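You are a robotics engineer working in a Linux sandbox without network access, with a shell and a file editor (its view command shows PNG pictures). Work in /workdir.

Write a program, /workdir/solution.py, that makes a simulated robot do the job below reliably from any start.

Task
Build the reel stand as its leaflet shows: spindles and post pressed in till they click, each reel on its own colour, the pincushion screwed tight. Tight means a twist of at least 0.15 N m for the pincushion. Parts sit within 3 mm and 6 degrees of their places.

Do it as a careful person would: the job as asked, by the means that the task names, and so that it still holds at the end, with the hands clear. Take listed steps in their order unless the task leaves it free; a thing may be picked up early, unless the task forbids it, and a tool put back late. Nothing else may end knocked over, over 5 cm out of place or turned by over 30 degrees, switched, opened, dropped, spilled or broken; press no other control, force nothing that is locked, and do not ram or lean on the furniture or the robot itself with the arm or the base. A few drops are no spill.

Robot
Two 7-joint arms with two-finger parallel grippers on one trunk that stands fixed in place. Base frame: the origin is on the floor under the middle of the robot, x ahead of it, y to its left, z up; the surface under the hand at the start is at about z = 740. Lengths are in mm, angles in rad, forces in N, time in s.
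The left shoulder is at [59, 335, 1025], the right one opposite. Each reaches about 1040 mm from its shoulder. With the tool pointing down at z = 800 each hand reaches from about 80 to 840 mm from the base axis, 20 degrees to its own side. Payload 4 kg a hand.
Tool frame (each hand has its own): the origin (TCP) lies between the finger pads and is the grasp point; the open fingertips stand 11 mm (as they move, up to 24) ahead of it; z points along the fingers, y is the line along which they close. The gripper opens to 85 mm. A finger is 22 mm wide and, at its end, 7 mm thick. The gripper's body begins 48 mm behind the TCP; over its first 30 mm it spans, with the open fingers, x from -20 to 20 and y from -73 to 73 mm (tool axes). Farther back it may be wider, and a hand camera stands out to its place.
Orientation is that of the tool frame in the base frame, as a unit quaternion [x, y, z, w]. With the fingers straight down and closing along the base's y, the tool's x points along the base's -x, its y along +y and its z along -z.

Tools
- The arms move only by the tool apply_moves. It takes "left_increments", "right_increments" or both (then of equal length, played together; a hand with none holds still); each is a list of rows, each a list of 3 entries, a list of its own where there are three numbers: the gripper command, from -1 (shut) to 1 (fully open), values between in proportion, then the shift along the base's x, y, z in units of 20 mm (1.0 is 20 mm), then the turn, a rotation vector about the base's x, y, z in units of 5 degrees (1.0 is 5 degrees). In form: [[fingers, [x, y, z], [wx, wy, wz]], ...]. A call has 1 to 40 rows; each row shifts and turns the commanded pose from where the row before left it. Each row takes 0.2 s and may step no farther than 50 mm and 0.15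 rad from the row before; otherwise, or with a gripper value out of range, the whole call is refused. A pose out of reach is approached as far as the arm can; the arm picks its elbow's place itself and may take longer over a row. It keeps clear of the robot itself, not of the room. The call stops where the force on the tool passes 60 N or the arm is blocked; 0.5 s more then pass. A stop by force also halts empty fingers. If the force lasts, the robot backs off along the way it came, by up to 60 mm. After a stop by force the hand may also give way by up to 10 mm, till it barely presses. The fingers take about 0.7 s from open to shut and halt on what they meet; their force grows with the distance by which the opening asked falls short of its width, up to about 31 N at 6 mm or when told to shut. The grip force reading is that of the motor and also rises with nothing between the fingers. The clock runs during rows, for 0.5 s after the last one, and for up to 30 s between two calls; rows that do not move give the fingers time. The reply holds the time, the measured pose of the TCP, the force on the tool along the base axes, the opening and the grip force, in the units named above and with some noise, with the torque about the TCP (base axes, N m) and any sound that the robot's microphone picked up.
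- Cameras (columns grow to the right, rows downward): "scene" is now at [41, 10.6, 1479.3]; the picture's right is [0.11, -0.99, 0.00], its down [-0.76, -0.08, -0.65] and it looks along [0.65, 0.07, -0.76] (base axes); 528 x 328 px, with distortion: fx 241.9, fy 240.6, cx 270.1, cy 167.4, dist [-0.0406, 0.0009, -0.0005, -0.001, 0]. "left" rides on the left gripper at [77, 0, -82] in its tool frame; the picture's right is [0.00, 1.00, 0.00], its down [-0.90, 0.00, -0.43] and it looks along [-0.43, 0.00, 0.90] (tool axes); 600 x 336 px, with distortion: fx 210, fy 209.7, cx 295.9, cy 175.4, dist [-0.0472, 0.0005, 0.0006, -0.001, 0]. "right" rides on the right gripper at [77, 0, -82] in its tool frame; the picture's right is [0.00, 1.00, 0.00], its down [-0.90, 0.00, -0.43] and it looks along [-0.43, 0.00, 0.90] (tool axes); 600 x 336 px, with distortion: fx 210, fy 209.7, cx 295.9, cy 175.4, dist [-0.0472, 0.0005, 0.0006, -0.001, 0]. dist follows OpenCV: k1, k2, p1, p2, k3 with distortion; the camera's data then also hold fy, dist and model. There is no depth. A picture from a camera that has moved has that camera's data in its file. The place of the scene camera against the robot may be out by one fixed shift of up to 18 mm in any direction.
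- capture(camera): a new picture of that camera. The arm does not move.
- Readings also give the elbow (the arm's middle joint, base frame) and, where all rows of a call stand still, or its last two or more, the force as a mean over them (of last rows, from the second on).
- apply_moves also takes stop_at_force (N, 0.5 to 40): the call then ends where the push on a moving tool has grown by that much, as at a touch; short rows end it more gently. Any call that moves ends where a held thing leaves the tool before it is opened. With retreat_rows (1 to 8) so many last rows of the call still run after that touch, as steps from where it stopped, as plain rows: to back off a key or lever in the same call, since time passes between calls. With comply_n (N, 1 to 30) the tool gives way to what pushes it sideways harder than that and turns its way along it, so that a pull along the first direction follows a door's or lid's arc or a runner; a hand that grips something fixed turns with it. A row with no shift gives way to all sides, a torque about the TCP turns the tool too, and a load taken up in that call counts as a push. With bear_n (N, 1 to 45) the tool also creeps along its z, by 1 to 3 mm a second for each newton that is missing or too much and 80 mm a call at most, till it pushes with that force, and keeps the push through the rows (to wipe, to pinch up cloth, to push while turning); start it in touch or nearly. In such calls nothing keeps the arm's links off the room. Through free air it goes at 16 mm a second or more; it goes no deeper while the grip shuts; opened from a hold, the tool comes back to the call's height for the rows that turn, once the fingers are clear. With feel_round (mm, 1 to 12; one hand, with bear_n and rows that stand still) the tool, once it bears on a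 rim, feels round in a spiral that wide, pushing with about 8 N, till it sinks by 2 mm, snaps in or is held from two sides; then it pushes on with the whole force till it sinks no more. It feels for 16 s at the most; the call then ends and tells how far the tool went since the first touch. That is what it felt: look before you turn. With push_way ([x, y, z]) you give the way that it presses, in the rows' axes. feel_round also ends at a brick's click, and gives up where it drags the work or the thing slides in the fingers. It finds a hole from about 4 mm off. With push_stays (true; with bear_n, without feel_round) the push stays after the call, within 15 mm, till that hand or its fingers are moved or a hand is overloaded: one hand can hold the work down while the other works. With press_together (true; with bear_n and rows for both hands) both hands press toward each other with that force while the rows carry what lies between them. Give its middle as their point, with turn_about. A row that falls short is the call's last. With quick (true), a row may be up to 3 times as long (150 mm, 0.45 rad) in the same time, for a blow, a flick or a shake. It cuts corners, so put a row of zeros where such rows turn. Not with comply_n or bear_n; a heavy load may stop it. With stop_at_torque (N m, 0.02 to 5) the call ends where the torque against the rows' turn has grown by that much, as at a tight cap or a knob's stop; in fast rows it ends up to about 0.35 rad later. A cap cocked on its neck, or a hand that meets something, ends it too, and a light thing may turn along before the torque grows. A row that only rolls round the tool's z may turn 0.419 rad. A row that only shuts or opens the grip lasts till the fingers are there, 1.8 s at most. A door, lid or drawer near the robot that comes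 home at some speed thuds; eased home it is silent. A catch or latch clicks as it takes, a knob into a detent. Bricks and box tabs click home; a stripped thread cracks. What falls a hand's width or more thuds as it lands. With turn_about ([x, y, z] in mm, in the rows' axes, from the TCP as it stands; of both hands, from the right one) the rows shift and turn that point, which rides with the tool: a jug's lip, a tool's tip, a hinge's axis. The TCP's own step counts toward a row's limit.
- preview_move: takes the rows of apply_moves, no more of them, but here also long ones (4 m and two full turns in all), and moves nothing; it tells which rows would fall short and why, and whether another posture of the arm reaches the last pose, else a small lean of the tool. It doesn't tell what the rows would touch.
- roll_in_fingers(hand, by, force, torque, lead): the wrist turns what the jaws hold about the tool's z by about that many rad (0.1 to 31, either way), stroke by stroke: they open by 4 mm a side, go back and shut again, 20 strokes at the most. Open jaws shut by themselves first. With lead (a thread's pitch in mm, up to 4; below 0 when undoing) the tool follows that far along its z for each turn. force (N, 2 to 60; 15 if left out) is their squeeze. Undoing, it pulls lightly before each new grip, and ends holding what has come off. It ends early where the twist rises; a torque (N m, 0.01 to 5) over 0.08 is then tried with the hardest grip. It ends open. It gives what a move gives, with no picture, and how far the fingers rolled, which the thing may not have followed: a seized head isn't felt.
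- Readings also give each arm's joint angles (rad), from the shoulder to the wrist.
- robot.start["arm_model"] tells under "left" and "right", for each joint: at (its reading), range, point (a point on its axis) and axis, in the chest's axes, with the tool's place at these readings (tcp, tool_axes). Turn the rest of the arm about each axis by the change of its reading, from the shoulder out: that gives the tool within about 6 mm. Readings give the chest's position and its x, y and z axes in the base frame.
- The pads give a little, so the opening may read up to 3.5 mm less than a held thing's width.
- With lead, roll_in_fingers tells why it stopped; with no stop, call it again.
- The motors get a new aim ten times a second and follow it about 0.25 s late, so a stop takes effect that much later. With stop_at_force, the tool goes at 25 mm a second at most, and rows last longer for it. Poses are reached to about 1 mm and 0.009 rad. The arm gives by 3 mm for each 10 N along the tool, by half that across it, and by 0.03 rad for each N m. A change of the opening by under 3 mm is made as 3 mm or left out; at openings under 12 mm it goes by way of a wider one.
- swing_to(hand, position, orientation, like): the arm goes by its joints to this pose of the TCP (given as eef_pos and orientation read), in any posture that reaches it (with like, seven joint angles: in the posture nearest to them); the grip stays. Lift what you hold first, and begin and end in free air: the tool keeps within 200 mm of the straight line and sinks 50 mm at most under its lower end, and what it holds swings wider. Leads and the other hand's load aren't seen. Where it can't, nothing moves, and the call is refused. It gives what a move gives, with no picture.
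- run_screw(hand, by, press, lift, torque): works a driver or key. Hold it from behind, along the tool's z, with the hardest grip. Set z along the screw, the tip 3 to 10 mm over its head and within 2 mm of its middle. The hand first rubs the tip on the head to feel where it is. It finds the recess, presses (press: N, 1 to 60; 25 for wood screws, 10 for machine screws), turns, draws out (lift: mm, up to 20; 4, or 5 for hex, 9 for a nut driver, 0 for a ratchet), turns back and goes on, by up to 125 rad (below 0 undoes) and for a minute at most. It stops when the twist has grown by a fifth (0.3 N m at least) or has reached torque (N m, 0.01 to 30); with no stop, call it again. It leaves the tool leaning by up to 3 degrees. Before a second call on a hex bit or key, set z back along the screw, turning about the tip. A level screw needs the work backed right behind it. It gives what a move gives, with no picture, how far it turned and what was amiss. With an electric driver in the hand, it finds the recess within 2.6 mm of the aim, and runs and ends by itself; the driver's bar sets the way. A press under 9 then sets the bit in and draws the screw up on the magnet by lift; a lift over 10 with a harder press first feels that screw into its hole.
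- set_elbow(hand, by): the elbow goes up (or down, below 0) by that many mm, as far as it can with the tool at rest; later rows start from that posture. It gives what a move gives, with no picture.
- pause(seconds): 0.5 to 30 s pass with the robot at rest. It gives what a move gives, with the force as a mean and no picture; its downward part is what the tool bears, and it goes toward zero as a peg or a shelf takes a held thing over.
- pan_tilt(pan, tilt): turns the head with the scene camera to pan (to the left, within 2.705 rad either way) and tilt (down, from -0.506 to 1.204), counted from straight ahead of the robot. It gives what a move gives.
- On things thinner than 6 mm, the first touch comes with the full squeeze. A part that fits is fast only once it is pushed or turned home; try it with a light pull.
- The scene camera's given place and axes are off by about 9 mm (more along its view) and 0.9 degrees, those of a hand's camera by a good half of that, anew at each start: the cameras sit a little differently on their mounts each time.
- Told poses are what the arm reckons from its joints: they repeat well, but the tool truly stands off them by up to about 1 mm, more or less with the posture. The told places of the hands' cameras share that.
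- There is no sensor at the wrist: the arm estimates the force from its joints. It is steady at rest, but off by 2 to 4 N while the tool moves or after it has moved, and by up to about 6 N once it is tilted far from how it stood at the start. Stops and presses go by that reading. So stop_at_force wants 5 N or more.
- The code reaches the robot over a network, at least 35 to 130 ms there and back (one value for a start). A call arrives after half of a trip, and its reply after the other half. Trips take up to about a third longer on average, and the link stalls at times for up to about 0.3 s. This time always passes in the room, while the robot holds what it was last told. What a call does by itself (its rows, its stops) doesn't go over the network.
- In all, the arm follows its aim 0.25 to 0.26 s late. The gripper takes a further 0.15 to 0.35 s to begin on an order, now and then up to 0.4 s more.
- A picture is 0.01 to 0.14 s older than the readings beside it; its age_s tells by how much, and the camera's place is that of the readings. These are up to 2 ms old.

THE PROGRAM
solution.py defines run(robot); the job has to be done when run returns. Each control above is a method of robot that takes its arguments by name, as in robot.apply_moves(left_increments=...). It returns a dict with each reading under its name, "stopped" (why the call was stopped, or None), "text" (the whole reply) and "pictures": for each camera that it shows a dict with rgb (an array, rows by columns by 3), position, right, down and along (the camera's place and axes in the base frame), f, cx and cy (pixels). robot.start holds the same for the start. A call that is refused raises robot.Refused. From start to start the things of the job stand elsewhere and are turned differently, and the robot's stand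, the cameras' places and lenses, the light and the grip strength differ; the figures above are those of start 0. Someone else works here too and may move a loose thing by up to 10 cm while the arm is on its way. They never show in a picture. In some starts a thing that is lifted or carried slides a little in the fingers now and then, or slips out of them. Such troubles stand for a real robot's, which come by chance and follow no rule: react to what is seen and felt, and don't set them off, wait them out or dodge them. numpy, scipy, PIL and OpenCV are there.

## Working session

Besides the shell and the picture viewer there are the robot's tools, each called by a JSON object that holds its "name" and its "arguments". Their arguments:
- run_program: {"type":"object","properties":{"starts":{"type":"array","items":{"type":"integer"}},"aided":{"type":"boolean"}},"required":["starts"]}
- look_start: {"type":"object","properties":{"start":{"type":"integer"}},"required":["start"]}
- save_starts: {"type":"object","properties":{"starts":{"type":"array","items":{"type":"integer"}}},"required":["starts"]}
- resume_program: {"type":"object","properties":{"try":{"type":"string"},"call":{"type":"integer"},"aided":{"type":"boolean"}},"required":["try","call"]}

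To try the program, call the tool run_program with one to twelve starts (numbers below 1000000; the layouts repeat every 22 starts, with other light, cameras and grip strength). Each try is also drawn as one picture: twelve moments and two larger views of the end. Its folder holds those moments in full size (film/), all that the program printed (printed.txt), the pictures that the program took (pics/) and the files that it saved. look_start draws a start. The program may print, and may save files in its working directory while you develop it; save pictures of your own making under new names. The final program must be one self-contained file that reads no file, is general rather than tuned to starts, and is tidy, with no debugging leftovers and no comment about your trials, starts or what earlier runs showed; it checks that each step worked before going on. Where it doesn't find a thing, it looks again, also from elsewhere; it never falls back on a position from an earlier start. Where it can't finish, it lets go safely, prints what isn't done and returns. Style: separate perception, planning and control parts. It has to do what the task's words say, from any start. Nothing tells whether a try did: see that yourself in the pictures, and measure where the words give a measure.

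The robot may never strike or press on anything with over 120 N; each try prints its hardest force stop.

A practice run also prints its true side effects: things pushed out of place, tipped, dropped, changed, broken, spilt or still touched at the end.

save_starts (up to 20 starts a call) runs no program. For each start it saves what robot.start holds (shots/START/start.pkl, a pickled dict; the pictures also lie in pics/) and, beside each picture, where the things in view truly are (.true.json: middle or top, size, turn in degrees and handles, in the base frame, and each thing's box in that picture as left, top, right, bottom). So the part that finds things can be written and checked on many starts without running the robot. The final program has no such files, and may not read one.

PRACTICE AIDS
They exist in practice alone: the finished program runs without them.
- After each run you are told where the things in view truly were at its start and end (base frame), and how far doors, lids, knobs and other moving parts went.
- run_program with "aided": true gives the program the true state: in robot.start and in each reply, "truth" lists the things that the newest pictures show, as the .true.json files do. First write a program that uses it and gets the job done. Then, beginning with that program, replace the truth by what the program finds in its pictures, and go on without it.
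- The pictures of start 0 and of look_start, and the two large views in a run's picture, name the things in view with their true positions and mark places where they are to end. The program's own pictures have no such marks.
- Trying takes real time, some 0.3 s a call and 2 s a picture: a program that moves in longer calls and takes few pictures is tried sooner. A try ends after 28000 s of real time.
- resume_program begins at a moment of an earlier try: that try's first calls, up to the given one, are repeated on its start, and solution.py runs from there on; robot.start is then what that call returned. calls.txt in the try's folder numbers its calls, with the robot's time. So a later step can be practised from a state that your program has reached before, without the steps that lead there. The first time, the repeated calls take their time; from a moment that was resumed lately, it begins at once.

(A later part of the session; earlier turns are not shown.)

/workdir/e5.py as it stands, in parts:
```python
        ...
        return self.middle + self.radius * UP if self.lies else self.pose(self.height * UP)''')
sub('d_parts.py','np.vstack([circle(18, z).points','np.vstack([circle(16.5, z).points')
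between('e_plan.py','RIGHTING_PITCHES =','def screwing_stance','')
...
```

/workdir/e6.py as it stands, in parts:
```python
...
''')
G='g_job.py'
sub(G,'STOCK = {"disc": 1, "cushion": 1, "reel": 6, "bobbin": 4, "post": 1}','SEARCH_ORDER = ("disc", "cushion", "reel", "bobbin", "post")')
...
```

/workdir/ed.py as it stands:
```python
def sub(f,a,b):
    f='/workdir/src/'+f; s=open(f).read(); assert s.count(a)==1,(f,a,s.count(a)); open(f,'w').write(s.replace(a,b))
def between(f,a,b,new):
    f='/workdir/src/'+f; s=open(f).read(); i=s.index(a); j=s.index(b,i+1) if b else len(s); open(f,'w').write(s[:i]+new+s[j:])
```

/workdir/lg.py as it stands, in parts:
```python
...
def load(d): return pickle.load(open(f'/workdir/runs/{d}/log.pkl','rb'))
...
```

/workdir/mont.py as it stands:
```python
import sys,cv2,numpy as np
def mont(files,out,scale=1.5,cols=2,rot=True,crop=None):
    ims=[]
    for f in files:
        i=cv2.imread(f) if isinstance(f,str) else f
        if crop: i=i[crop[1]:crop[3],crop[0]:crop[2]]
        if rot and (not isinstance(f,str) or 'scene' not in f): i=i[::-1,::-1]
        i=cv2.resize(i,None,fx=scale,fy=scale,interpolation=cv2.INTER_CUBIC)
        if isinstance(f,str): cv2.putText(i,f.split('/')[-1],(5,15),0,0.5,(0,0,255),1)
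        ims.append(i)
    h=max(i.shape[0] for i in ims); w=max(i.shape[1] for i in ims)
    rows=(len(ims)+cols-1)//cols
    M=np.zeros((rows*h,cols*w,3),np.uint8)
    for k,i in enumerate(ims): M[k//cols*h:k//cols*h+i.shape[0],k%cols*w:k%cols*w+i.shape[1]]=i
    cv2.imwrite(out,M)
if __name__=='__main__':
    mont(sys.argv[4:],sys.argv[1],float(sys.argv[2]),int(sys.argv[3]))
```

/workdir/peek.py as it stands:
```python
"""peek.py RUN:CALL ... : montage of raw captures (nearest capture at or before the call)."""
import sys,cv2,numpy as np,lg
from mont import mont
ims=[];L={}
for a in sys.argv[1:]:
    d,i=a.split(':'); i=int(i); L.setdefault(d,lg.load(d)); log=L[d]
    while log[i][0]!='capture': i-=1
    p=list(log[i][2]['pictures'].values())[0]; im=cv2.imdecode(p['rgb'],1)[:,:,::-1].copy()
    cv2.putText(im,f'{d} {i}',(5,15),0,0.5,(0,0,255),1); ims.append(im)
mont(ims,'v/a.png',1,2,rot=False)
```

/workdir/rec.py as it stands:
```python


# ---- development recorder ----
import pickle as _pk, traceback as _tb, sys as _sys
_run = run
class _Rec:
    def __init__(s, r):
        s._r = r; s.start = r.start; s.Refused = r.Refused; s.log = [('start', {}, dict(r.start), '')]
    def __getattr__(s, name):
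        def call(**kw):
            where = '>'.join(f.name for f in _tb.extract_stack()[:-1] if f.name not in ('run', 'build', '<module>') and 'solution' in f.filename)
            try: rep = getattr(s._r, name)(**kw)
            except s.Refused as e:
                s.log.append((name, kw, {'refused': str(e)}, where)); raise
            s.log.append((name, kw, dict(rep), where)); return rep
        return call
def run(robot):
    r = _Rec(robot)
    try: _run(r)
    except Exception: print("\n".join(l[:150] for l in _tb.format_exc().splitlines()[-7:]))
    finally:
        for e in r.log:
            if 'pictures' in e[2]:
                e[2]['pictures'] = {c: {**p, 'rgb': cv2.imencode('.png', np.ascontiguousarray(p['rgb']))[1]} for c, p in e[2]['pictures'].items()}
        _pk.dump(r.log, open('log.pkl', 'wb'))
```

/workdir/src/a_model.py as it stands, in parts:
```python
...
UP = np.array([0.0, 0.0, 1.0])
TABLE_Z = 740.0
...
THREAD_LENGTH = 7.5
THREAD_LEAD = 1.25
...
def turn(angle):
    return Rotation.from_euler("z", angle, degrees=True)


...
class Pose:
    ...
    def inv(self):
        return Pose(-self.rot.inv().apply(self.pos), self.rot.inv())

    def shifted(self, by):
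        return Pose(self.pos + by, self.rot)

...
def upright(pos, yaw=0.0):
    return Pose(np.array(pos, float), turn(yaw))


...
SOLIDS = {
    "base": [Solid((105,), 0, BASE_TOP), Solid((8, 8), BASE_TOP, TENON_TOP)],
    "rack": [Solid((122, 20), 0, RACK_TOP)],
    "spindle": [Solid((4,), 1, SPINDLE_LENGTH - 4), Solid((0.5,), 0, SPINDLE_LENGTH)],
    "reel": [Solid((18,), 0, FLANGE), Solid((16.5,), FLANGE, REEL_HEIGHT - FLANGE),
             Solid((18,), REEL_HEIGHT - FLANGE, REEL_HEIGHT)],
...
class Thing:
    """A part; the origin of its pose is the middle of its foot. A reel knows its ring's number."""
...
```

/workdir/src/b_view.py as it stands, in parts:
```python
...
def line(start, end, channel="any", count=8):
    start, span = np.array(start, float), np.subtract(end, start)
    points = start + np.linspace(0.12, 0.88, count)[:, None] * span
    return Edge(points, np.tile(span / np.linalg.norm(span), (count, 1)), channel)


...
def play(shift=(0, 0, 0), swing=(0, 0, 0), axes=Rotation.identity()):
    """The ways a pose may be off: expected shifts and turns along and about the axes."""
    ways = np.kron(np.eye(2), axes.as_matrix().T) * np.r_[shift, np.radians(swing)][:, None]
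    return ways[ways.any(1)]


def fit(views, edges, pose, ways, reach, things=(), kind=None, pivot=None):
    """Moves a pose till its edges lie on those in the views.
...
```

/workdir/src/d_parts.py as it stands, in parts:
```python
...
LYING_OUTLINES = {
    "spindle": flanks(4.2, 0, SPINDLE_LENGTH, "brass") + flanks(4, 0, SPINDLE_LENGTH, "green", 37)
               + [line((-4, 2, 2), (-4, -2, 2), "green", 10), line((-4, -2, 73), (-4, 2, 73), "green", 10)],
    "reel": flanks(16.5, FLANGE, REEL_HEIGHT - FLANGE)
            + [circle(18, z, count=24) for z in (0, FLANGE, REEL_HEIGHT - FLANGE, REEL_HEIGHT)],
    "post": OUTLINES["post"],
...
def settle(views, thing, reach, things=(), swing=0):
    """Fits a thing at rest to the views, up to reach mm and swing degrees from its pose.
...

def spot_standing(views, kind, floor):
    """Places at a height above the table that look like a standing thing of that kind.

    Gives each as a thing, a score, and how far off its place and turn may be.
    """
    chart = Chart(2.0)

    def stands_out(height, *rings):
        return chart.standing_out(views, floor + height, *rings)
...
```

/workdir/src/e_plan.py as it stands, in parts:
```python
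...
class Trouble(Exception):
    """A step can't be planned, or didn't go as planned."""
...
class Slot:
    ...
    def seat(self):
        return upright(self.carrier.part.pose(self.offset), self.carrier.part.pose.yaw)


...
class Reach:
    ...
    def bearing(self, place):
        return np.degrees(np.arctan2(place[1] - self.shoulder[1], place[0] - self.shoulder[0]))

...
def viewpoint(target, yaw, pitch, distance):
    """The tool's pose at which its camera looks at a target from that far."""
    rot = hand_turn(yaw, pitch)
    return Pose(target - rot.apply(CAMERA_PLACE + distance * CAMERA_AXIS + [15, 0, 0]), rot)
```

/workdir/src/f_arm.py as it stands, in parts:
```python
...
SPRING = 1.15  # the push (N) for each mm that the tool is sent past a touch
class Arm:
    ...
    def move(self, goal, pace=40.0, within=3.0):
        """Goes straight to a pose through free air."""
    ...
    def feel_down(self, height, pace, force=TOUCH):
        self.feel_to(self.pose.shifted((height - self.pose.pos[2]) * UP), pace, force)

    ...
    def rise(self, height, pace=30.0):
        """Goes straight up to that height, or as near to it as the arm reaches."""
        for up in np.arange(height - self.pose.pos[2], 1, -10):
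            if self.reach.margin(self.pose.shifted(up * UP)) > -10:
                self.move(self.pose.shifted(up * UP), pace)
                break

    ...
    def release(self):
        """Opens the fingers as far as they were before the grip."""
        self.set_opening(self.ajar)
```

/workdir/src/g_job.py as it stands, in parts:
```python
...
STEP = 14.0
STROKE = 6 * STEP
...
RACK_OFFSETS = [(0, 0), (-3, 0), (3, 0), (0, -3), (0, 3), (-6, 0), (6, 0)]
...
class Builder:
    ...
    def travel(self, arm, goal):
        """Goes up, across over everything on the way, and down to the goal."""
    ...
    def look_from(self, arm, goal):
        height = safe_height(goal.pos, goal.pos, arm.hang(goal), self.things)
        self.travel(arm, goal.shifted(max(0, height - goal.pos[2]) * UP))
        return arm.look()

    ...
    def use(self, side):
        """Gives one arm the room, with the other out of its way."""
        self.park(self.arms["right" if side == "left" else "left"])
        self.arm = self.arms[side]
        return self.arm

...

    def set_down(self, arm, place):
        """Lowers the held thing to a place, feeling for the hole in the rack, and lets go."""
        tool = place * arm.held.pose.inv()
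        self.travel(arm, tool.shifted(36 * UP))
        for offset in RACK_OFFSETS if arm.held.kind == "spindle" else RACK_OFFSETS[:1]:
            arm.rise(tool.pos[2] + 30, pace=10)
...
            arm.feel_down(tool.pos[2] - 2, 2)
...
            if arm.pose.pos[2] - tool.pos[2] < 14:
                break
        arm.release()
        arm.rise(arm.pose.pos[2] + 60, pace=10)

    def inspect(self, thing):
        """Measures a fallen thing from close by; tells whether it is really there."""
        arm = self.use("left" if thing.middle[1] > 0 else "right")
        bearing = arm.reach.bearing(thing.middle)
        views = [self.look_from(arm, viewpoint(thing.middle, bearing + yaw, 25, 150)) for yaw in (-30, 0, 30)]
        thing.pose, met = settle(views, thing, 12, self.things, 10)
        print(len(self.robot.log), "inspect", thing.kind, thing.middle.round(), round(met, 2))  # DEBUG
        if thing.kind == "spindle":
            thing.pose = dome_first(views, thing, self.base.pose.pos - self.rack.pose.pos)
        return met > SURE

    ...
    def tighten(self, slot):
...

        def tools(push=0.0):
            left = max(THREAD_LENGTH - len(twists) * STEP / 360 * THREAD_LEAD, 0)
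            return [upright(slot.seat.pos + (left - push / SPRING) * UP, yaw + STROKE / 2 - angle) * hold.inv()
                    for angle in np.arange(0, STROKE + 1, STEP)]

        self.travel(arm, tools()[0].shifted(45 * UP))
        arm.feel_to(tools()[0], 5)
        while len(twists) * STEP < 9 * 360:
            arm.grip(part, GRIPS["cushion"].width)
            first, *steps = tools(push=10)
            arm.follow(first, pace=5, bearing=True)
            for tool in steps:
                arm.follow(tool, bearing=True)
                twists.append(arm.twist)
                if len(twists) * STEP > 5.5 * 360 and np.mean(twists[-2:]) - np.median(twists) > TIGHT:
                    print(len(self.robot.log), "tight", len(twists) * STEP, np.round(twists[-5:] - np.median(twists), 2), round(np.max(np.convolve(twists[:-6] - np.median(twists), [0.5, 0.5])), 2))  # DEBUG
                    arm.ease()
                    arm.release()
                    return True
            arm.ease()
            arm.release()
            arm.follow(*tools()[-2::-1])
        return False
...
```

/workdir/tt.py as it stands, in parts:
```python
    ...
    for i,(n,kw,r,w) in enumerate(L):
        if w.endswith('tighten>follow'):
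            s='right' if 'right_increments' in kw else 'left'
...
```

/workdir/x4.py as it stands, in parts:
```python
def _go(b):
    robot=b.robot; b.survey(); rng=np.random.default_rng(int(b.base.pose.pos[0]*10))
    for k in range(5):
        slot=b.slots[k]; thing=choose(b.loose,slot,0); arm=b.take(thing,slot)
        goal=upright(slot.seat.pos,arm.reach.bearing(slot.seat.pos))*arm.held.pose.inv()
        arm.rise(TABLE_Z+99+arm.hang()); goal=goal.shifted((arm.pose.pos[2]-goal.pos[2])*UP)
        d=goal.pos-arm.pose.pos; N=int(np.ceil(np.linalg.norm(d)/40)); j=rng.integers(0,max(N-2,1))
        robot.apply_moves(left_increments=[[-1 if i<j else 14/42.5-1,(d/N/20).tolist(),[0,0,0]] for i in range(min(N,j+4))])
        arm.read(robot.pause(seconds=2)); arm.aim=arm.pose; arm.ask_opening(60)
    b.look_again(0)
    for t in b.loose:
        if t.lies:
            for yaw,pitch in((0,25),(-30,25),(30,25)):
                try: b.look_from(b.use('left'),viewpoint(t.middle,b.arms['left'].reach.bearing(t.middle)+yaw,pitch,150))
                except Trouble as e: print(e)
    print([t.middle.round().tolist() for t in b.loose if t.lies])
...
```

View /workdir/runs/035_start25/film.png

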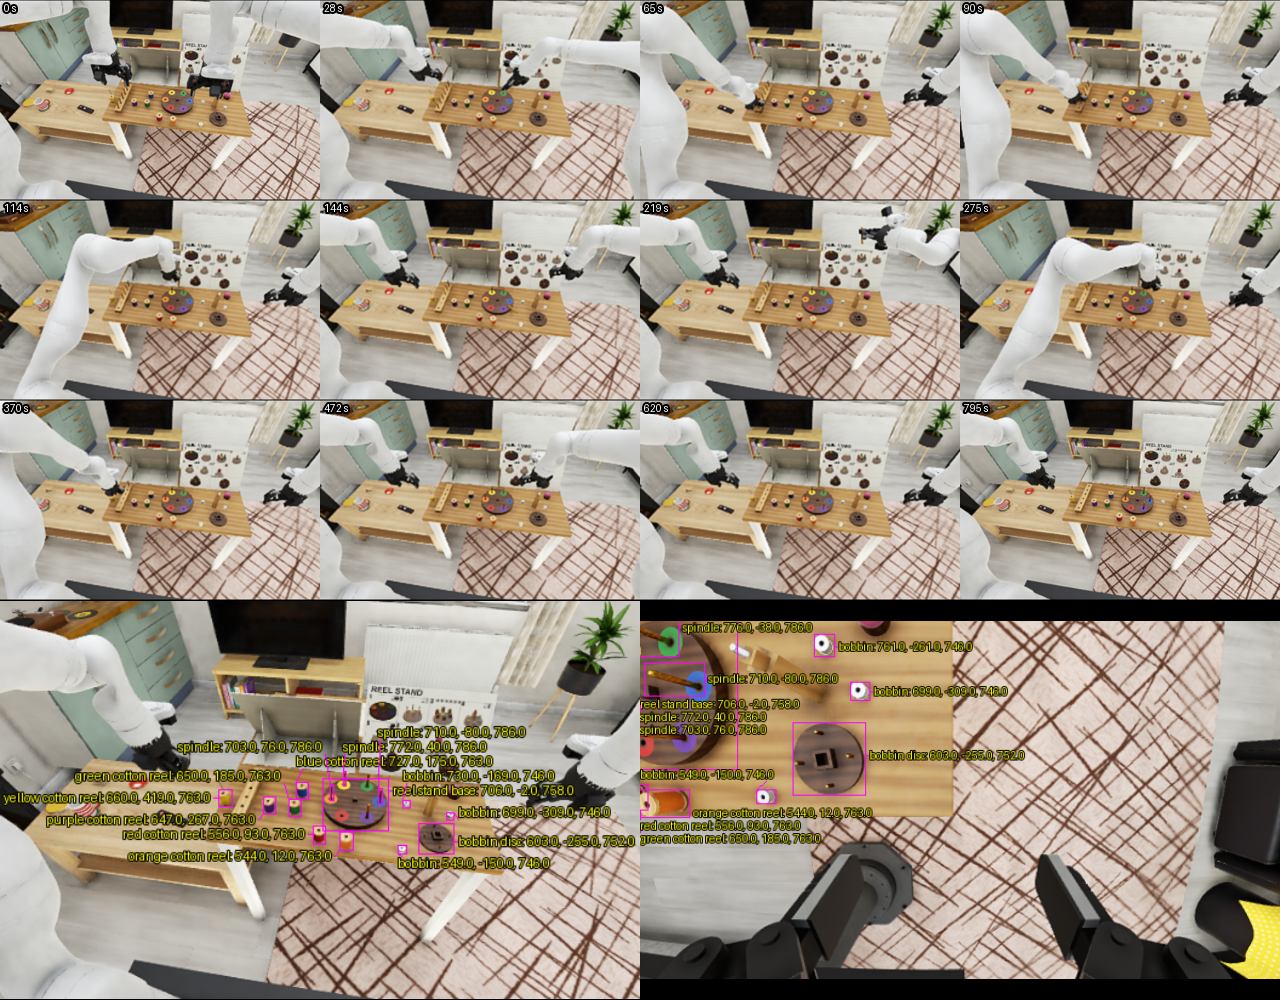

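```bash
cd /workdir && ls runs/035_start25/film; python peek.py 035_start25:94 035_start25:97 035_start25:100 035_start25:106 035_start25:127 035_start25:147; python - <<'E'
import lg
L=lg.load('035_start25')
for i in (109,113,117,118,119): print(i,L[i][2]['text'][:900],'\n')
E
```

```text
00_0s.png
01_28s.png
02_65s.png
03_90s.png
04_114s.png
05_144s.png
06_219s.png
07_275s.png
08_370s.png
09_472s.png
10_620s.png
11_795s.png
109 t: 200.4
left_eef_pos: [540.0, 440.0, 990.0]
left_orientation: [0.991, 0.0, 0.131, 0.004]
left_ft_force: [0.8, -0.1, 1.9]
left_mean force: [0.83, 0.01, 1.83]
left_torque: [-0.03, 0.22, 0.04]
left_gripper_width: 85.3
left_grasp_force: 0.0
left_joint angles: [-0.284, 0.319, -0.009, 1.698, -0.101, 0.878, 0.333]
left_elbow: [185.1, 371.9, 1424.1]
right_eef_pos: [634.1, -121.6, 766.6]
right_orientation: [-0.515, 0.847, 0.068, 0.109]
right_ft_force: [-0.7, -0.1, 2.3]
right_mean force: [-0.37, -0.23, 1.75]
right_torque: [-0.22, 0.03, 0.16]
right_gripper_width: 7.6
right_grasp_force: 30.1
right_joint angles: [0.7, 1.054, 0.867, 1.461, -1.176, 1.038, -1.524]
right_elbow: [347.1, -98.8, 1227.8]
right joints allow a turn about the tool's z of: [1.571, -6.109]
chest position: [0.1, -0.0, 1025.1]
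chest axes: [[1.0, 0.0, 0.0], [0.0, 1.0, 0.0], [0.0, 0.0, 1.0]]
head pan, tilt: [0.124, 0.862] 

113 t: 219.2
left_eef_pos: [540.0, 440.1, 990.0]
left_orientation: [0.991, 0.0, 0.131, 0.004]
left_ft_force: [0.2, -0.4, 1.4]
left_torque: [0.02, 0.14, 0.07]
left_gripper_width: 85.3
left_grasp_force: 0.1
left_joint angles: [-0.284, 0.319, -0.007, 1.698, -0.099, 0.878, 0.333]
left_elbow: [185.1, 371.9, 1424.1]
right_eef_pos: [734.4, -173.7, 1205.0]
right_orientation: [0.761, 0.22, 0.587, -0.17]
right_ft_force: [1.1, -0.4, 0.2]
right_torque: [-0.09, 0.31, 0.48]
right_gripper_width: 7.6
right_grasp_force: 30.4
right_joint angles: [-0.724, 0.585, -1.129, 1.663, 1.152, -0.073, -0.588]
right_elbow: [224.0, -488.0, 1379.2]
chest position: [0.1, -0.0, 1025.1]
chest axes: [[1.0, 0.0, 0.0], [0.0, 1.0, 0.0], [0.0, 0.0, 1.0]]
head pan, tilt: [0.124, 0.862] 

117 t: 229.5
left_eef_pos: [540.0, 440.0, 990.0]
left_orientation: [0.991, 0.0, 0.131, 0.004]
left_ft_force: [-0.2, 0.3, 1.6]
left_torque: [-0.06, 0.07, 0.07]
left_gripper_width: 85.3
left_grasp_force: 0.0
left_joint angles: [-0.284, 0.319, -0.009, 1.698, -0.101, 0.878, 0.333]
left_elbow: [185.1, 371.9, 1424.1]
right_eef_pos: [570.1, 340.8, 812.3]
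right_orientation: [0.765, 0.223, 0.581, -0.169]
right_ft_force: [-0.7, -2.3, 1.0]
right_torque: [-0.17, 0.5, 0.64]
right_gripper_width: 7.6
right_grasp_force: 31.0
right_joint angles: [1.136, 1.25, 0.07, 1.312, -0.745, -0.791, 0.344]
right_elbow: [232.8, 30.1, 1157.1]
right joints allow a turn about the tool's z of: [5.061, -6.109]
chest position: [0.1, -0.0, 1025.1]
chest axes: [[1.0, 0.0, 0.0], [0.0, 1.0, 0.0], [0.0, 0.0, 1.0]]
head pan, tilt: [0.124, 0.862]
stopped in row 15 (right hand): the force on the tool changed by as much as was asked; t 

118 t: 230.7
left_eef_pos: [540.0, 440.0, 990.0]
left_orientation: [0.991, 0.0, 0.131, 0.004]
left_ft_force: [-0.2, 0.3, 1.5]
left_mean force: [-0.23, 0.32, 1.57]
left_torque: [-0.04, 0.09, 0.06]
left_gripper_width: 85.3
left_grasp_force: 0.0
left_joint angles: [-0.284, 0.319, -0.009, 1.698, -0.101, 0.878, 0.333]
left_elbow: [185.1, 371.9, 1424.1]
right_eef_pos: [571.8, 340.8, 812.8]
right_orientation: [0.762, 0.224, 0.584, -0.169]
right_ft_force: [1.7, -2.2, 1.6]
right_mean force: [1.24, -2.14, 1.19]
right_torque: [-0.18, 0.5, 0.72]
right_gripper_width: 20.5
right_grasp_force: 0.1
right_joint angles: [1.136, 1.251, 0.072, 1.309, -0.744, -0.794, 0.344]
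right_elbow: [233.0, 30.1, 1156.0]
right joints allow a turn about the tool's z of: [5.061, -6.109]
chest position: [0.1, -0.0, 1025.1]
chest axes: [[1.0, 0.0, 0.0], [0.0, 1.0, 0.0], [0.0, 0.0, 1.0]]
head pan, tilt: [0.124, 0.862]
heard: thud 

119 t: 232.5
left_eef_pos: [540.0, 440.1, 990.0]
left_orientation: [0.991, 0.0, 0.131, 0.004]
left_ft_force: [-0.2, 0.3, 1.6]
left_torque: [-0.04, 0.06, 0.07]
left_gripper_width: 85.3
left_grasp_force: 0.1
left_joint angles: [-0.284, 0.319, -0.009, 1.698, -0.101, 0.878, 0.333]
left_elbow: [185.1, 371.9, 1424.1]
right_eef_pos: [571.8, 340.4, 872.5]
right_orientation: [0.762, 0.223, 0.584, -0.168]
right_ft_force: [2.5, -1.4, 1.7]
right_torque: [-0.24, 0.59, 0.74]
right_gripper_width: 20.5
right_grasp_force: 0.1
right_joint angles: [1.141, 1.131, 0.082, 1.358, -0.787, -0.737, 0.407]
right_elbow: [223.0, 13.8, 1203.1]
right joints allow a turn about the tool's z of: [5.411, -6.109]
chest position: [0.1, -0.0, 1025.1]
chest axes: [[1.0, 0.0, 0.0], [0.0, 1.0, 0.0], [0.0, 0.0, 1.0]]
head pan, tilt: [0.124, 0.862]
heard: thud 
```

View /workdir/v/a.png

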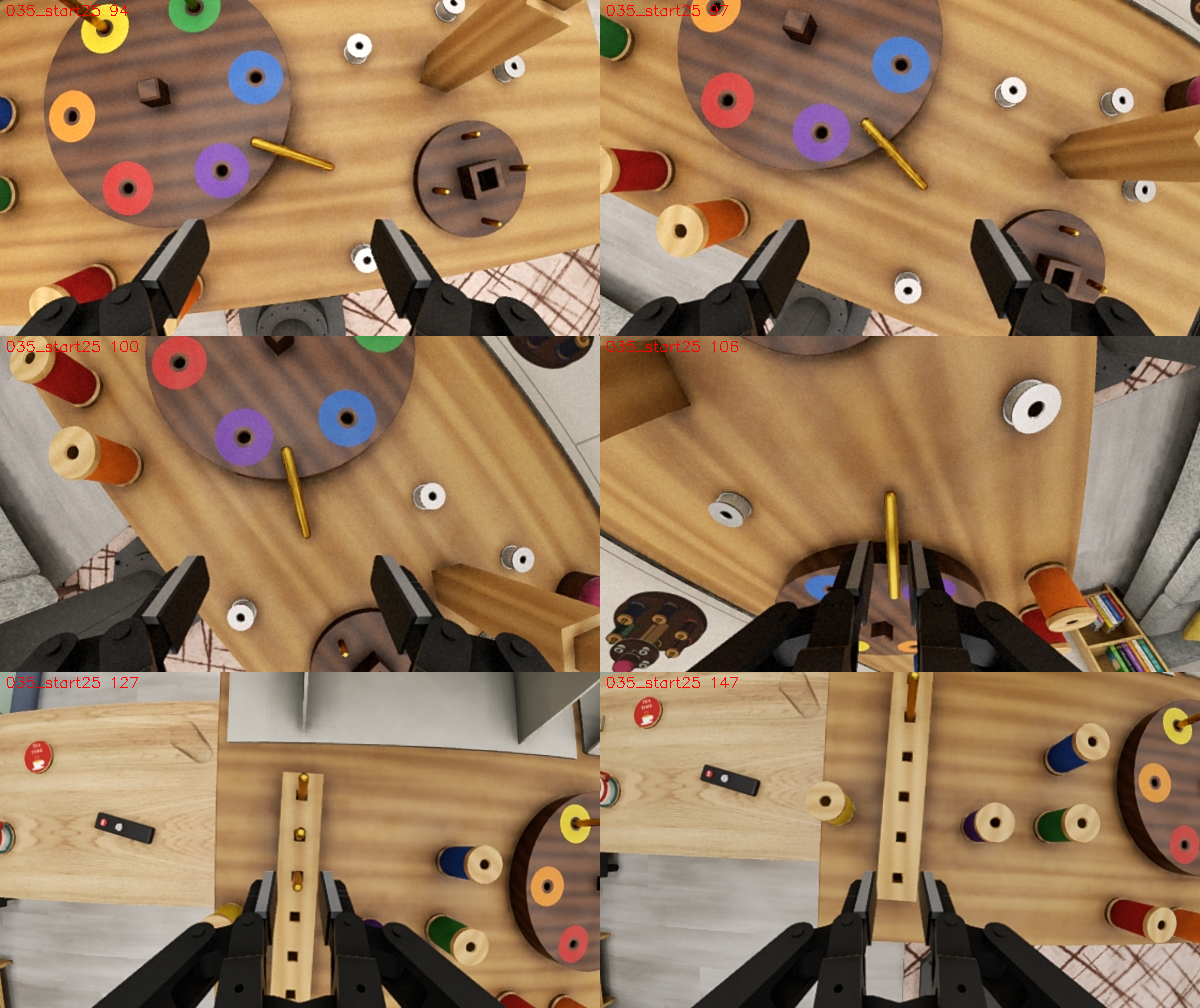

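```bash
cd /workdir && grep -h "set down" runs/0*/printed.txt | awk '{$1="";print}' | sort | uniq -c | sort -k4 | head -70; grep -l "set down spindle" runs/0*/printed.txt; cat x3.py; cat resume.py; cat dev.py
```

```text
      1  set down post (0, 0) -1.8
      1  set down post (0, 0) 0.9
      1  set down reel (0, 0) -0.7
      1  set down reel (0, 0) -1.4
      1  set down reel (0, 0) -2.0
      1  set down reel (0, 0) -2.8
      1  set down reel (0, 0) 1.5
      1  set down spindle (0, 0) -0.4
      2  set down spindle (0, 0) -0.7
      1  set down spindle (0, 0) -0.8
      1  set down spindle (0, 0) -1.2
      1  set down spindle (0, 0) -1.5
      2  set down spindle (0, 0) -1.6
      1  set down spindle (0, 0) -1.9
      2  set down spindle (0, 0) 0.3
      2  set down spindle (0, 0) 1.6
      1  set down spindle (0, 0) 3.8
      1  set down spindle (0, 0) 7.5
runs/027_start17/printed.txt
runs/031_start17/printed.txt
runs/031_start18/printed.txt
runs/032_start17/printed.txt
runs/032_start3/printed.txt
runs/032_start5/printed.txt
runs/035_start25/printed.txt

# ---- practice: staged drops ----
_follow=Arm.follow; _state={'n':Counter(),'plan':None}
def _dropping(arm,*poses,pace=40.0,bearing=False,**options):
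    st=_state
    if st['plan'] is None:
        st['rng']=np.random.default_rng(int(abs(arm.robot.start['left_eef_pos'][0])*10)); st['plan']=DROPS(st['rng'])
    d=poses[-1].pos-arm.aim.pos
    if arm.held and not bearing and np.hypot(*d[:2])>90 and not is_askew(arm.pose) and 'aim' in [f.name for f in __import__('traceback').extract_stack()]:
        k=arm.held.kind; st['n'][k]+=1
        if (k,st['n'][k]) in st['plan']:
            N=int(np.ceil(np.linalg.norm(d)/40)); j=int(st['rng'].integers(0,max(N-2,1))); op=(arm.width+6)/42.5-1
            arm.robot.apply_moves(**{arm.side+'_increments':[[-1 if i<j else op,(d/N/20).tolist(),[0,0,0]] for i in range(min(N,j+4))]})
            arm.read(arm.robot.apply_moves(**{arm.side+'_increments':[[-1,[0,0,0],[0,0,0]]]})); arm.aim=arm.pose
            raise Trouble('STAGED DROP '+k)
    return _follow(arm,*poses,pace=pace,bearing=bearing,**options)
Arm.follow=_dropping
def DROPS(rng): return [('spindle',1),('spindle',4),('reel',1),('reel',4)]
def _short(b):
    b.survey()
    for s in b.slots[:12]: b.fill(s)
Builder.build=_short
"""resume.py RUN CALL [extra.py]: writes a solution.py that goes on from that call with the current sources."""
import sys,pickle,os,io,contextlib,base64,subprocess
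from replay import *
d,n=sys.argv[1],int(sys.argv[2]); f=f'/workdir/runs/{d}/snap{n}.pkl'
if not os.path.exists(f):
    m=module(d); fake=Fake(load(d),n+1); b=m.Builder(fake)
    with contextlib.redirect_stdout(io.StringIO()):
        try: b.build()
        except End: pass
    assert fake.i==n+1,fake.i
    b.robot=None
    for a in b.arms.values(): a.robot=None
    pickle.dump(b,open(f,'wb'))
subprocess.run('./build.sh bare',shell=True)
stub=f'''
import pickle as _p, io as _io, base64 as _b
class _U(_p.Unpickler):
    def find_class(s,m,n): return (_B if n=='Builder' else globals()[n]) if m=='sol' else super().find_class(m,n)
_B=Builder
def _make(robot):
    b=_U(_io.BytesIO(_b.b64decode({base64.b64encode(open(f,'rb').read())!r}))).load()
    b.robot=robot
    for a in b.arms.values(): a.robot=robot
    def build():
        todo=[s for s in b.slots if not s.home]
        if b.arm.held and not todo[0].part:
            try: b.put(b.arm,todo[0])
            except Trouble as t: print(t); b.let_go(); b.look_again(todo[0].kind,0)
        for s in todo[:_N]: b.fill(s)
    b.build=build
    return b
_N=99
_run0=run
def run(robot):
    global Builder
    globals()['_Builder']=Builder; Builder=_make
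    try: _run0(robot)
    finally: Builder=_B
'''
extra=open(sys.argv[3]).read() if len(sys.argv)>3 else ''
open('solution.py','a').write(stub+extra+open('rec.py').read())
import pickle,cv2,sys,glob,time
for f in sorted(glob.glob('/workdir/src/[a-z]_*.py')): exec(compile(open(f).read(),f,'exec'))
from mont import mont
np.set_printoptions(suppress=True,precision=2,linewidth=170)
def mk(p,mount=np.zeros(6)):
    p={'tag':'','width':85,**p}
    v=View(p,Pose(np.array(p['tcp'],float),Rotation.from_quat(p['quat'])),p['width'],mount); v.tag=p['tag']; v.truth=p.get('truth'); v.cam=p['cam']; return v
def draw(v,items,k=4,half=None,centre=None,gamma=0.8,text=''):
    """items: list of (edges,pose,things)"""
    pts=[]
    for edges,pose,things in items:
        e=in_sight(v,edges,pose,things)
        if e: pts.append(v.project(pose(np.vstack([x.points for x in e]))))
    pts=np.vstack(pts) if pts else np.zeros((0,2))
    if centre is None: centre=(pts.min(0)+pts.max(0))/2 if len(pts) else np.array([300,170])
    if half is None: half=200//k
    o=np.round(centre-half).astype(int)
    pad=cv2.copyMakeBorder(v.rgb,400,400,400,400,cv2.BORDER_CONSTANT)
    o=np.clip(o,-400,[600,336])
    im=pad[o[1]+400:o[1]+400+2*half,o[0]+400:o[0]+400+2*half]
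    im=(255*np.clip(im,0,1)**gamma).astype(np.uint8)[:,:,::-1]
    im=cv2.resize(im,None,fx=k,fy=k,interpolation=cv2.INTER_CUBIC)
    for q in (pts-o+0.5)*k-0.5: cv2.circle(im,tuple(np.round(q).astype(int).tolist()),1,(255,255,0),-1)
    cv2.putText(im,text,(3,12),0,0.45,(0,0,255),1)
    return im

import replay as _rp, lg as _lg
from types import SimpleNamespace as _NS
_logs={}
def state(d,i):
    if d not in _logs: _logs[d]=(_lg.load(d),_rp.states(d))
    L,S=_logs[d]; s=S[i]
    P=lambda p:Pose(p[0].copy(),Rotation.from_quat(p[1]))
    T=lambda t:t and Thing(t[0],P(t[1]),t[2])
    p=L[i][2]['pictures'][s['side']]
    v=View({**p,'rgb':cv2.imdecode(p['rgb'],1)},P(s['tool']),s['opening'],s['mount'])
    n=_NS(v=v,held=T(s['held']),base=T(s['base']),rack=T(s['rack']),loose=[T(t) for t in s['loose']],mounted=[T(t) for t in s['mounted']],where=s['where'],i=i,side=s['side'],table=s['table'] and (Table(*s['table']) if len(s['table'])==3 else Table(s['table'][0][:,0].min(0),s['table'][0][:,0].max(0),s['table'][1])),hues=s['hues'])
    n.things=[t for t in [n.base,n.rack]+n.loose+n.mounted if t]
    return n
def caps(d,pat=''):
    import re
    return [i for i,s in _rp.states(d).items() if re.search(pat,s['where'])]
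```

```bash
cd /workdir && cat > tw.py <<'E'
import sys,glob,lg,numpy as np
import matplotlib; matplotlib.use('Agg')
import matplotlib.pyplot as plt
runs=sys.argv[1:]
fig,ax=plt.subplots(len(runs),1,figsize=(13,1.3*len(runs)))
for a,d in zip(ax,runs):
    L=lg.load(d); tw=[]
    for n,kw,r,w in L:
        if w.endswith('tighten>follow') and n=='apply_moves':
            side='left' if 'left_increments' in kw else 'right'
            rows=kw[side+'_increments']
            if sum(x[2][2] for x in rows)<-1: tw.append(r[side+'_torque'][2])
    tw=np.array(tw); a.plot(tw-np.median(tw),'.-'); a.set_ylim(-.4,.8); a.set_ylabel(d[-7:]); a.grid()
    print(d,len(tw),np.std(tw[:-4]).round(3))
plt.tight_layout(); plt.savefig('v/a.png',dpi=80)
E
python tw.py 035_start{23,24,26,27,28,29,30,31,32}
```

```text
Traceback (most recent call last):
  File "/workdir/tw.py", line 2, in <module>
    import matplotlib; matplotlib.use('Agg')
    ^^^^^^^^^^^^^^^^^
ModuleNotFoundError: No module named 'matplotlib'
```

```bash
cd /workdir && cat > tw.py <<'E'
import sys,glob,lg,numpy as np,cv2
runs=sys.argv[1:]
H=110; im=np.full((H*len(runs),1300,3),255,np.uint8)
for k,d in enumerate(runs):
    L=lg.load(d); tw=[]
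    for n,kw,r,w in L:
        if w.endswith('tighten>follow>call') or w.endswith('tighten>follow'):
            side='left' if 'left_increments' in kw else 'right'
            rows=kw[side+'_increments']
            if sum(x[2][2] for x in rows)<-1: tw.append(r[side+'_torque'][2])
    tw=np.array(tw); tw=tw-np.median(tw)
    y=lambda v:int(k*H+H-35-v*90)
    for lev,c in((0,(200,200,200)),(0.3,(0,0,255))): cv2.line(im,(0,y(lev)),(1300,y(lev)),c)
    cv2.line(im,(int(5.5*360/14*8),k*H),(int(5.5*360/14*8),k*H+H),(0,200,0))
    p=np.array([(i*8,y(v)) for i,v in enumerate(tw)],np.int32); cv2.polylines(im,[p],False,(0,0,0))
    cv2.putText(im,d,(3,k*H+14),0,0.45,(255,0,0))
    print(d,len(tw),np.std(tw[:-4]).round(3))
cv2.imwrite('v/a.png',im)
E
python tw.py 035_start{23,24,26,27,28,29,30,31,32}
```

```text
035_start23 154 0.066
035_start24 154 0.1
035_start26 154 0.074
035_start27 154 0.114
035_start28 154 0.105
035_start29 155 0.079
035_start30 155 0.074
035_start31 154 0.083
035_start32 154 0.123
```

View /workdir/v/a.png

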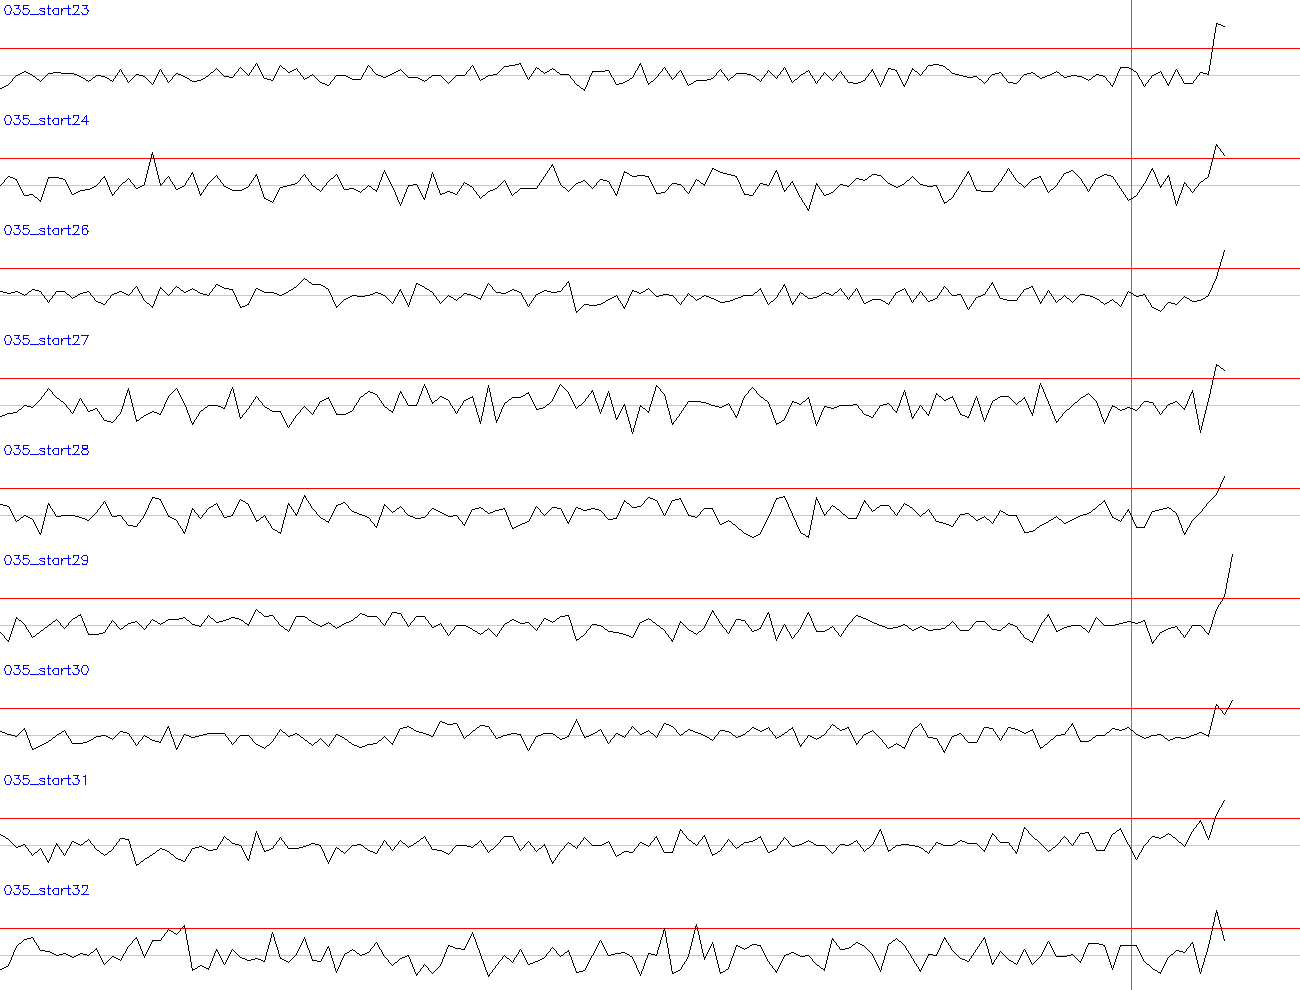

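```bash
cd /workdir && cp -r src src_v2 && python - <<'E'
from ed import *
sub('d_parts.py','''def spot_standing(views, kind, floor):''','''def settle_fallen(views, thing, things):
    """The same for a fallen thing, in views from several sides; a long one may be propped up at one end."""
    others = [other for other in things if other is not thing]
    flat, propped = settle(views, thing, 12, others, 10), []
    for lean in np.radians([-32, -20, 20, 32]) if thing.kind in ("spindle", "post") else ():
        pose = flat[0] * Pose(np.zeros(3), Rotation.from_rotvec([0, lean, 0]))
        level = TABLE_Z + SOLIDS[thing.kind][0].half[0] + thing.height / 2 * abs(np.sin(lean))
        middle = np.r_[flat[0](thing.height / 2 * UP)[:2], level]
        pose, _ = settle(views, Thing(thing.kind, pose.shifted(middle - pose(thing.height / 2 * UP))), 12, others, 10)
        ways = np.vstack([play((3, 3, 4), (0, 0, 4)), play(swing=(0, 6, 0), axes=pose.rot)])
        propped.append(fit(views, LYING_OUTLINES[thing.kind], pose, ways, 3, others, thing.kind, middle))
    print("fallen", round(flat[1], 2), [(round(p.tilt), round(m, 2)) for p, m in propped])  # DEBUG
    return max([flat] + [found for found in propped if found[1] > flat[1] + 0.12], key=itemgetter(1))


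def spot_standing(views, kind, floor):''')
sub('g_job.py','''        bearing = arm.reach.bearing(thing.middle)
        views = [self.look_from(arm, viewpoint(thing.middle, bearing + yaw, 25, 150)) for yaw in (-30, 0, 30)]
        thing.pose, met = settle(views, thing, 12, self.things, 10)
''','''        bearing, aside = arm.reach.bearing(thing.middle), thing.pose.rot.apply([0, 45, 0])
        views = [self.look_from(arm, viewpoint(thing.middle + way * aside, bearing + 30 * way, 25, 150))
                 for way in (-1, 0, 1)]
        thing.pose, met = settle_fallen(views, thing, self.things)
''')
between('g_job.py','    def set_down(self','    def inspect(','''    def set_down(self, arm, place):
        """Lowers the held thing to a place, feeling for the hole in the rack, and lets go."""
        tool = place * arm.held.pose.inv()
        into_rack = arm.held.kind == "spindle" and place.tilt < 45
        self.travel(arm, tool.shifted(36 * UP))
        for offset in RACK_OFFSETS:
            arm.rise(tool.pos[2] + 30, pace=10)
            arm.move(tool.shifted(turn(tool.yaw).apply([*offset, 30])), pace=10, within=1)
            arm.feel_down(tool.pos[2] - 2, 2)
            print(len(self.robot.log), "set down", arm.held.kind, offset, round(arm.pose.pos[2] - tool.pos[2], 1))  # DEBUG
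            if not into_rack or arm.pose.pos[2] - tool.pos[2] < 6:
                break
        else:
            raise Trouble("the spindle doesn't go into the rack")
        arm.release()
        arm.rise(arm.pose.pos[2] + 60, pace=10)

''')
sub('g_job.py','''        def tools(push=0.0):
            left = max(THREAD_LENGTH - len(twists) * STEP / 360 * THREAD_LEAD, 0)
            return [upright(slot.seat.pos + (left - push / SPRING) * UP, yaw + STROKE / 2 - angle) * hold.inv()
                    for angle in np.arange(0, STROKE + 1, STEP)]
''','''        def turns_left():
            return THREAD_LENGTH / THREAD_LEAD - len(twists) * STEP / 360

        def tools(push=0.0):
            height = max(turns_left(), 0) * THREAD_LEAD - push / SPRING
            return [upright(slot.seat.pos + height * UP, yaw + STROKE / 2 - angle) * hold.inv()
                    for angle in np.arange(0, STROKE + 1, STEP)]
''')
sub('g_job.py','while len(twists) * STEP < 9 * 360:','while turns_left() > -3:')
sub('g_job.py','if len(twists) * STEP > 5.5 * 360 and np.mean','if turns_left() < 0.2 and np.mean')
E
cat > x7.py <<'E'

_N=4
E
time python resume.py 035_start25 73 x7.py
```

```text
2004 solution.py
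real	0m14.836s
user	0m14.953s
sys	0m0.418s
```

{"name": "resume_program", "arguments": {"try": "035_start25", "call": 73}}

```text
start 25: the program ran to its end; ended at 550 s after 239 calls; force stops 0; side effects: none; picture: runs/036_start25/film.png
truly, at the start (base frame, mm): reel stand base middle [706.0, -1.0, 758.0], turned -87.0 degrees; red cotton reel middle [556.0, 93.0, 763.0], turned -137.0 degrees; orange cotton reel middle [544.0, 12.0, 763.0], turned -141.0 degrees; yellow cotton reel middle [660.0, 419.0, 763.0], turned -44.0 degrees; green cotton reel middle [650.0, 185.0, 763.0], turned 5.0 degrees; blue cotton reel middle [727.0, 175.0, 763.0], turned -78.0 degrees; purple cotton reel middle [647.0, 267.0, 763.0], turned -144.0 degrees; bobbin disc middle [603.0, -255.0, 752.0], turned -83.0 degrees; bobbin middle [699.0, -309.0, 746.0], turned 120.0 degrees; bobbin middle [730.0, -169.0, 746.0], turned 3.0 degrees; bobbin middle [549.0, -150.0, 746.0], turned 83.0 degrees; bobbin middle [761.0, -261.0, 746.0], turned -100.0 degrees; spindle middle [590.0, 352.0, 783.0], turned -92.0 degrees; spindle middle [630.0, 350.0, 783.0], turned -92.0 degrees; spindle middle [670.0, 349.0, 783.0], turned -92.0 degrees; spindle middle [710.0, 347.0, 783.0], turned -92.0 degrees
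truly, at the end (base frame, mm): reel stand base middle [706.0, -2.0, 758.0], turned -88.0 degrees; red cotton reel middle [556.0, 93.0, 763.0], turned -137.0 degrees; orange cotton reel middle [544.0, 12.0, 763.0], turned -141.0 degrees; yellow cotton reel middle [660.0, 419.0, 763.0], turned -44.0 degrees; green cotton reel middle [650.0, 185.0, 763.0], turned 5.0 degrees; blue cotton reel middle [727.0, 175.0, 763.0], turned -78.0 degrees; purple cotton reel middle [647.0, 267.0, 763.0], turned -144.0 degrees; bobbin disc middle [603.0, -255.0, 752.0], turned -83.0 degrees; bobbin middle [699.0, -309.0, 746.0], turned 120.0 degrees; bobbin middle [730.0, -169.0, 746.0], turned 3.0 degrees; bobbin middle [549.0, -150.0, 746.0], turned 83.0 degrees; bobbin middle [761.0, -261.0, 746.0], turned -100.0 degrees; spindle middle [775.0, -38.0, 786.0], turned -122.0 degrees; spindle middle [772.0, 40.0, 786.0], turned -117.0 degrees; spindle middle [593.0, 352.0, 784.0], turned -153.0 degrees; spindle middle [709.0, -80.0, 786.0], turned -126.0 degrees
Looking again: no spindle stands in sight
  at 55
fallen 0.46 [(62, 0.84), (62, 0.84), (101, 0.54), (113, 0.46)]
80 inspect spindle [ 643. -102.  762.] 0.84
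lead 11.26 -0.8
80 right spindle [ 643. -102.  762.] right 0.1 lean -13 8 to [591. 353. 746.] 0
Looking again: the fingers missed the spindle
  at 88
fallen 0.49 [(64, 0.9), (65, 0.89), (86, 0.55), (115, 0.4)]
114 inspect spindle [ 634. -106.  758.] 0.9
lead 2.69 -0.86
114 right spindle [ 634. -106.  758.] left 0.2 lean -26 8 to [591. 353. 746.] 0
130 set down spindle (0, 0) 2.3
Looking again: the spindle isn't where it was
  at 140
Looking again: the spindle isn't where it was
  at 163
Looking again: the spindle isn't where it was
  at 189
Looking again: the spindle isn't where it was
  at 213
Looking again: the spindle isn't where it was
  at 238
Stopped: the spindle couldn't be fitted. Not done: 1 x spindle, 6 x reel, 1 x post, 1 x disc, 4 x bobbin, 1 x cushion
```

```bash
cd /workdir && python lg.py 036_start25 70 142 | cut -c1-170 | grep -v "sweep_views\|park"; python peek.py 036_start25:74 036_start25:77 036_start25:79 036_start25:85 036_start25:107 036_start25:110 036_start25:113 036_start25:139
```

```text
72 t256 r 3  p637.3,-105.3,911.5 y-8 F1.7,0.2,2.3 w85.3   stand_up>inspect>look_from>travel>move
73 t257 r 2  p637.0,-105.2,866.1 y-7 F2.9,-0.3,2.1 w85.3   stand_up>inspect>look_from>travel>move
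74 capture right stand_up>inspect>look_from>look
75 t260 r 4  p598.1,-114.6,865.5 y22 F0.7,-1.4,1.2 w85.3   stand_up>inspect>look_from>travel>move
76 t260 r 1  p597.6,-115.6,866.6 y22 F1.2,-2.8,1.7 w85.3   stand_up>inspect>look_from>travel>move
77 capture right stand_up>inspect>look_from>look
78 t262 r 4  p570.0,-120.2,866.7 y53 F0.7,-0.3,1.6 w85.3   stand_up>inspect>look_from>travel>move
79 capture right stand_up>inspect>look_from>look
80 t268 r 3  p650.5,-86.9,867.7 y68 F0.7,0.4,2.3 w20.5   stand_up>seize>travel>move
81 t269 r 2  p648.4,-84.9,825.8 y68 F1.5,-2.0,2.6 w20.5   stand_up>seize>travel>move
82 capture right stand_up>seize>confirm>look
83 t271 r 1  p651.3,-84.8,827.8 y68 F2.3,-0.7,1.9 w20.5   stand_up>seize>move
84 t272 r 1  p651.0,-82.6,826.6 y67 F1.8,-1.3,1.7 w20.5   stand_up>seize>move
85 t273 r 6 [6.0] p651.0,-84.0,796.5 y67 F1.2,-1.2,1.4 w20.5   stand_up>seize>feel_to
86 t275 r 1  p651.2,-83.4,796.8 y67 F0.1,-0.6,1.4 w0.0   stand_up>seize>grip>set_opening
87 t276 r 1  p651.1,-83.4,796.7 y67 F-0.2,-0.7,0.9 w20.2   stand_up>seize>grip>release>set_opening
106 t330 r 9  p628.5,-104.6,910.8 y-8 F1.3,0.0,1.4 w85.3   stand_up>inspect>look_from>travel>move
107 t331 r 2  p627.8,-106.4,865.6 y-8 F1.6,-0.2,2.7 w85.3   stand_up>inspect>look_from>travel>move
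108 capture right stand_up>inspect>look_from>look
109 t332 r 4  p586.5,-123.3,865.2 y22 F2.0,1.8,1.3 w85.3   stand_up>inspect>look_from>travel>move
110 capture right stand_up>inspect>look_from>look
111 t334 r 4  p557.0,-135.2,866.3 y52 F2.2,-1.8,2.5 w85.3   stand_up>inspect>look_from>travel>move
112 t335 r 2  p556.8,-135.1,818.4 y52 F-0.2,-1.5,1.8 w85.3   stand_up>inspect>look_from>travel>move
113 capture right stand_up>inspect>look_from>look
116 t347 l 14  p636.7,-96.9,865.5 y-106 F0.9,-0.4,2.8 w20.5   stand_up>seize>travel>move
117 t348 l 3  p635.7,-96.7,816.3 y-106 F0.8,2.4,2.0 w20.5   stand_up>seize>travel>move
118 capture left stand_up>seize>confirm>look
119 t349 l 1  p636.4,-96.9,814.6 y-106 F0.9,1.0,0.8 w20.5   stand_up>seize>move
120 t351 l 6 [6.0] p636.9,-96.9,784.5 y-106 F1.1,1.2,3.3 w20.5   stand_up>seize>feel_to
121 t352 l 1  p636.9,-96.9,784.9 y-106 F1.1,1.2,3.6 w7.6   stand_up>seize>grip>set_opening
122 t354 l 3  p636.2,-96.5,811.0 y-106 F0.7,-0.6,0.1 w7.6   stand_up>rise>move
123 t355 l 3  p636.4,-96.5,889.9 y-106 F0.2,0.2,0.7 w7.6   stand_up>set_down>travel>travel>rise>move
124 t358 l 10  p441.4,202.4,1007.7 y-106 F1.4,0.0,0.9 w7.6   stand_up>set_down>travel>travel>move
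125 t369 l swing_to  p659.5,276.5,1040.8 y162 F-0.4,-1.1,-1.0 w7.6   stand_up>set_down>travel>swing
126 t371 l 6  p572.0,358.8,867.8 y162 F0.0,0.9,1.2 w7.6   stand_up>set_down>travel>move
127 t372 l 2  p572.6,358.4,840.3 y162 F-0.1,1.7,-0.2 w7.6   stand_up>set_down>travel>move
128 t373 l 1  p572.4,359.6,834.4 y162 F0.2,1.0,0.4 w7.6   stand_up>set_down>move
129 t377 l 17 [6.0] p572.3,359.0,806.2 y162 F0.0,-1.6,2.2 w7.6 STOP  stand_up>set_down>feel_down>feel_to
130 t378 l 1  p572.2,359.0,806.1 y162 F0.3,-1.9,1.6 w19.4   stand_up>set_down>release>set_opening
131 t380 l 6  p572.5,358.9,866.5 y162 F-0.4,1.6,0.0 w19.4   stand_up>set_down>rise>move
132 t382 l 6  p659.3,277.7,1041.0 y162 F-0.5,0.6,0.9 w25.6   take>seize>travel>travel>move
133 t389 l swing_to  p608.9,339.1,1005.1 y2 F-0.7,-0.3,-0.4 w25.6   take>seize>travel>swing
134 t390 l 4  p588.3,353.4,863.7 y2 F0.6,-0.1,1.0 w25.6   take>seize>travel>move
135 t391 l 1  p590.0,352.5,860.9 y2 F-1.1,0.7,0.1 w25.6   take>seize>travel>move
136 capture left take>seize>confirm>look
137 t392 l 1  p590.6,351.6,862.2 y2 F-1.4,0.4,0.9 w25.6   take>seize>move
138 t395 l 13 [6.0] p591.3,352.1,797.4 y2 F-1.2,-1.1,0.2 w25.6   take>seize>feel_to
139 capture left take>seize>confirm>look
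```

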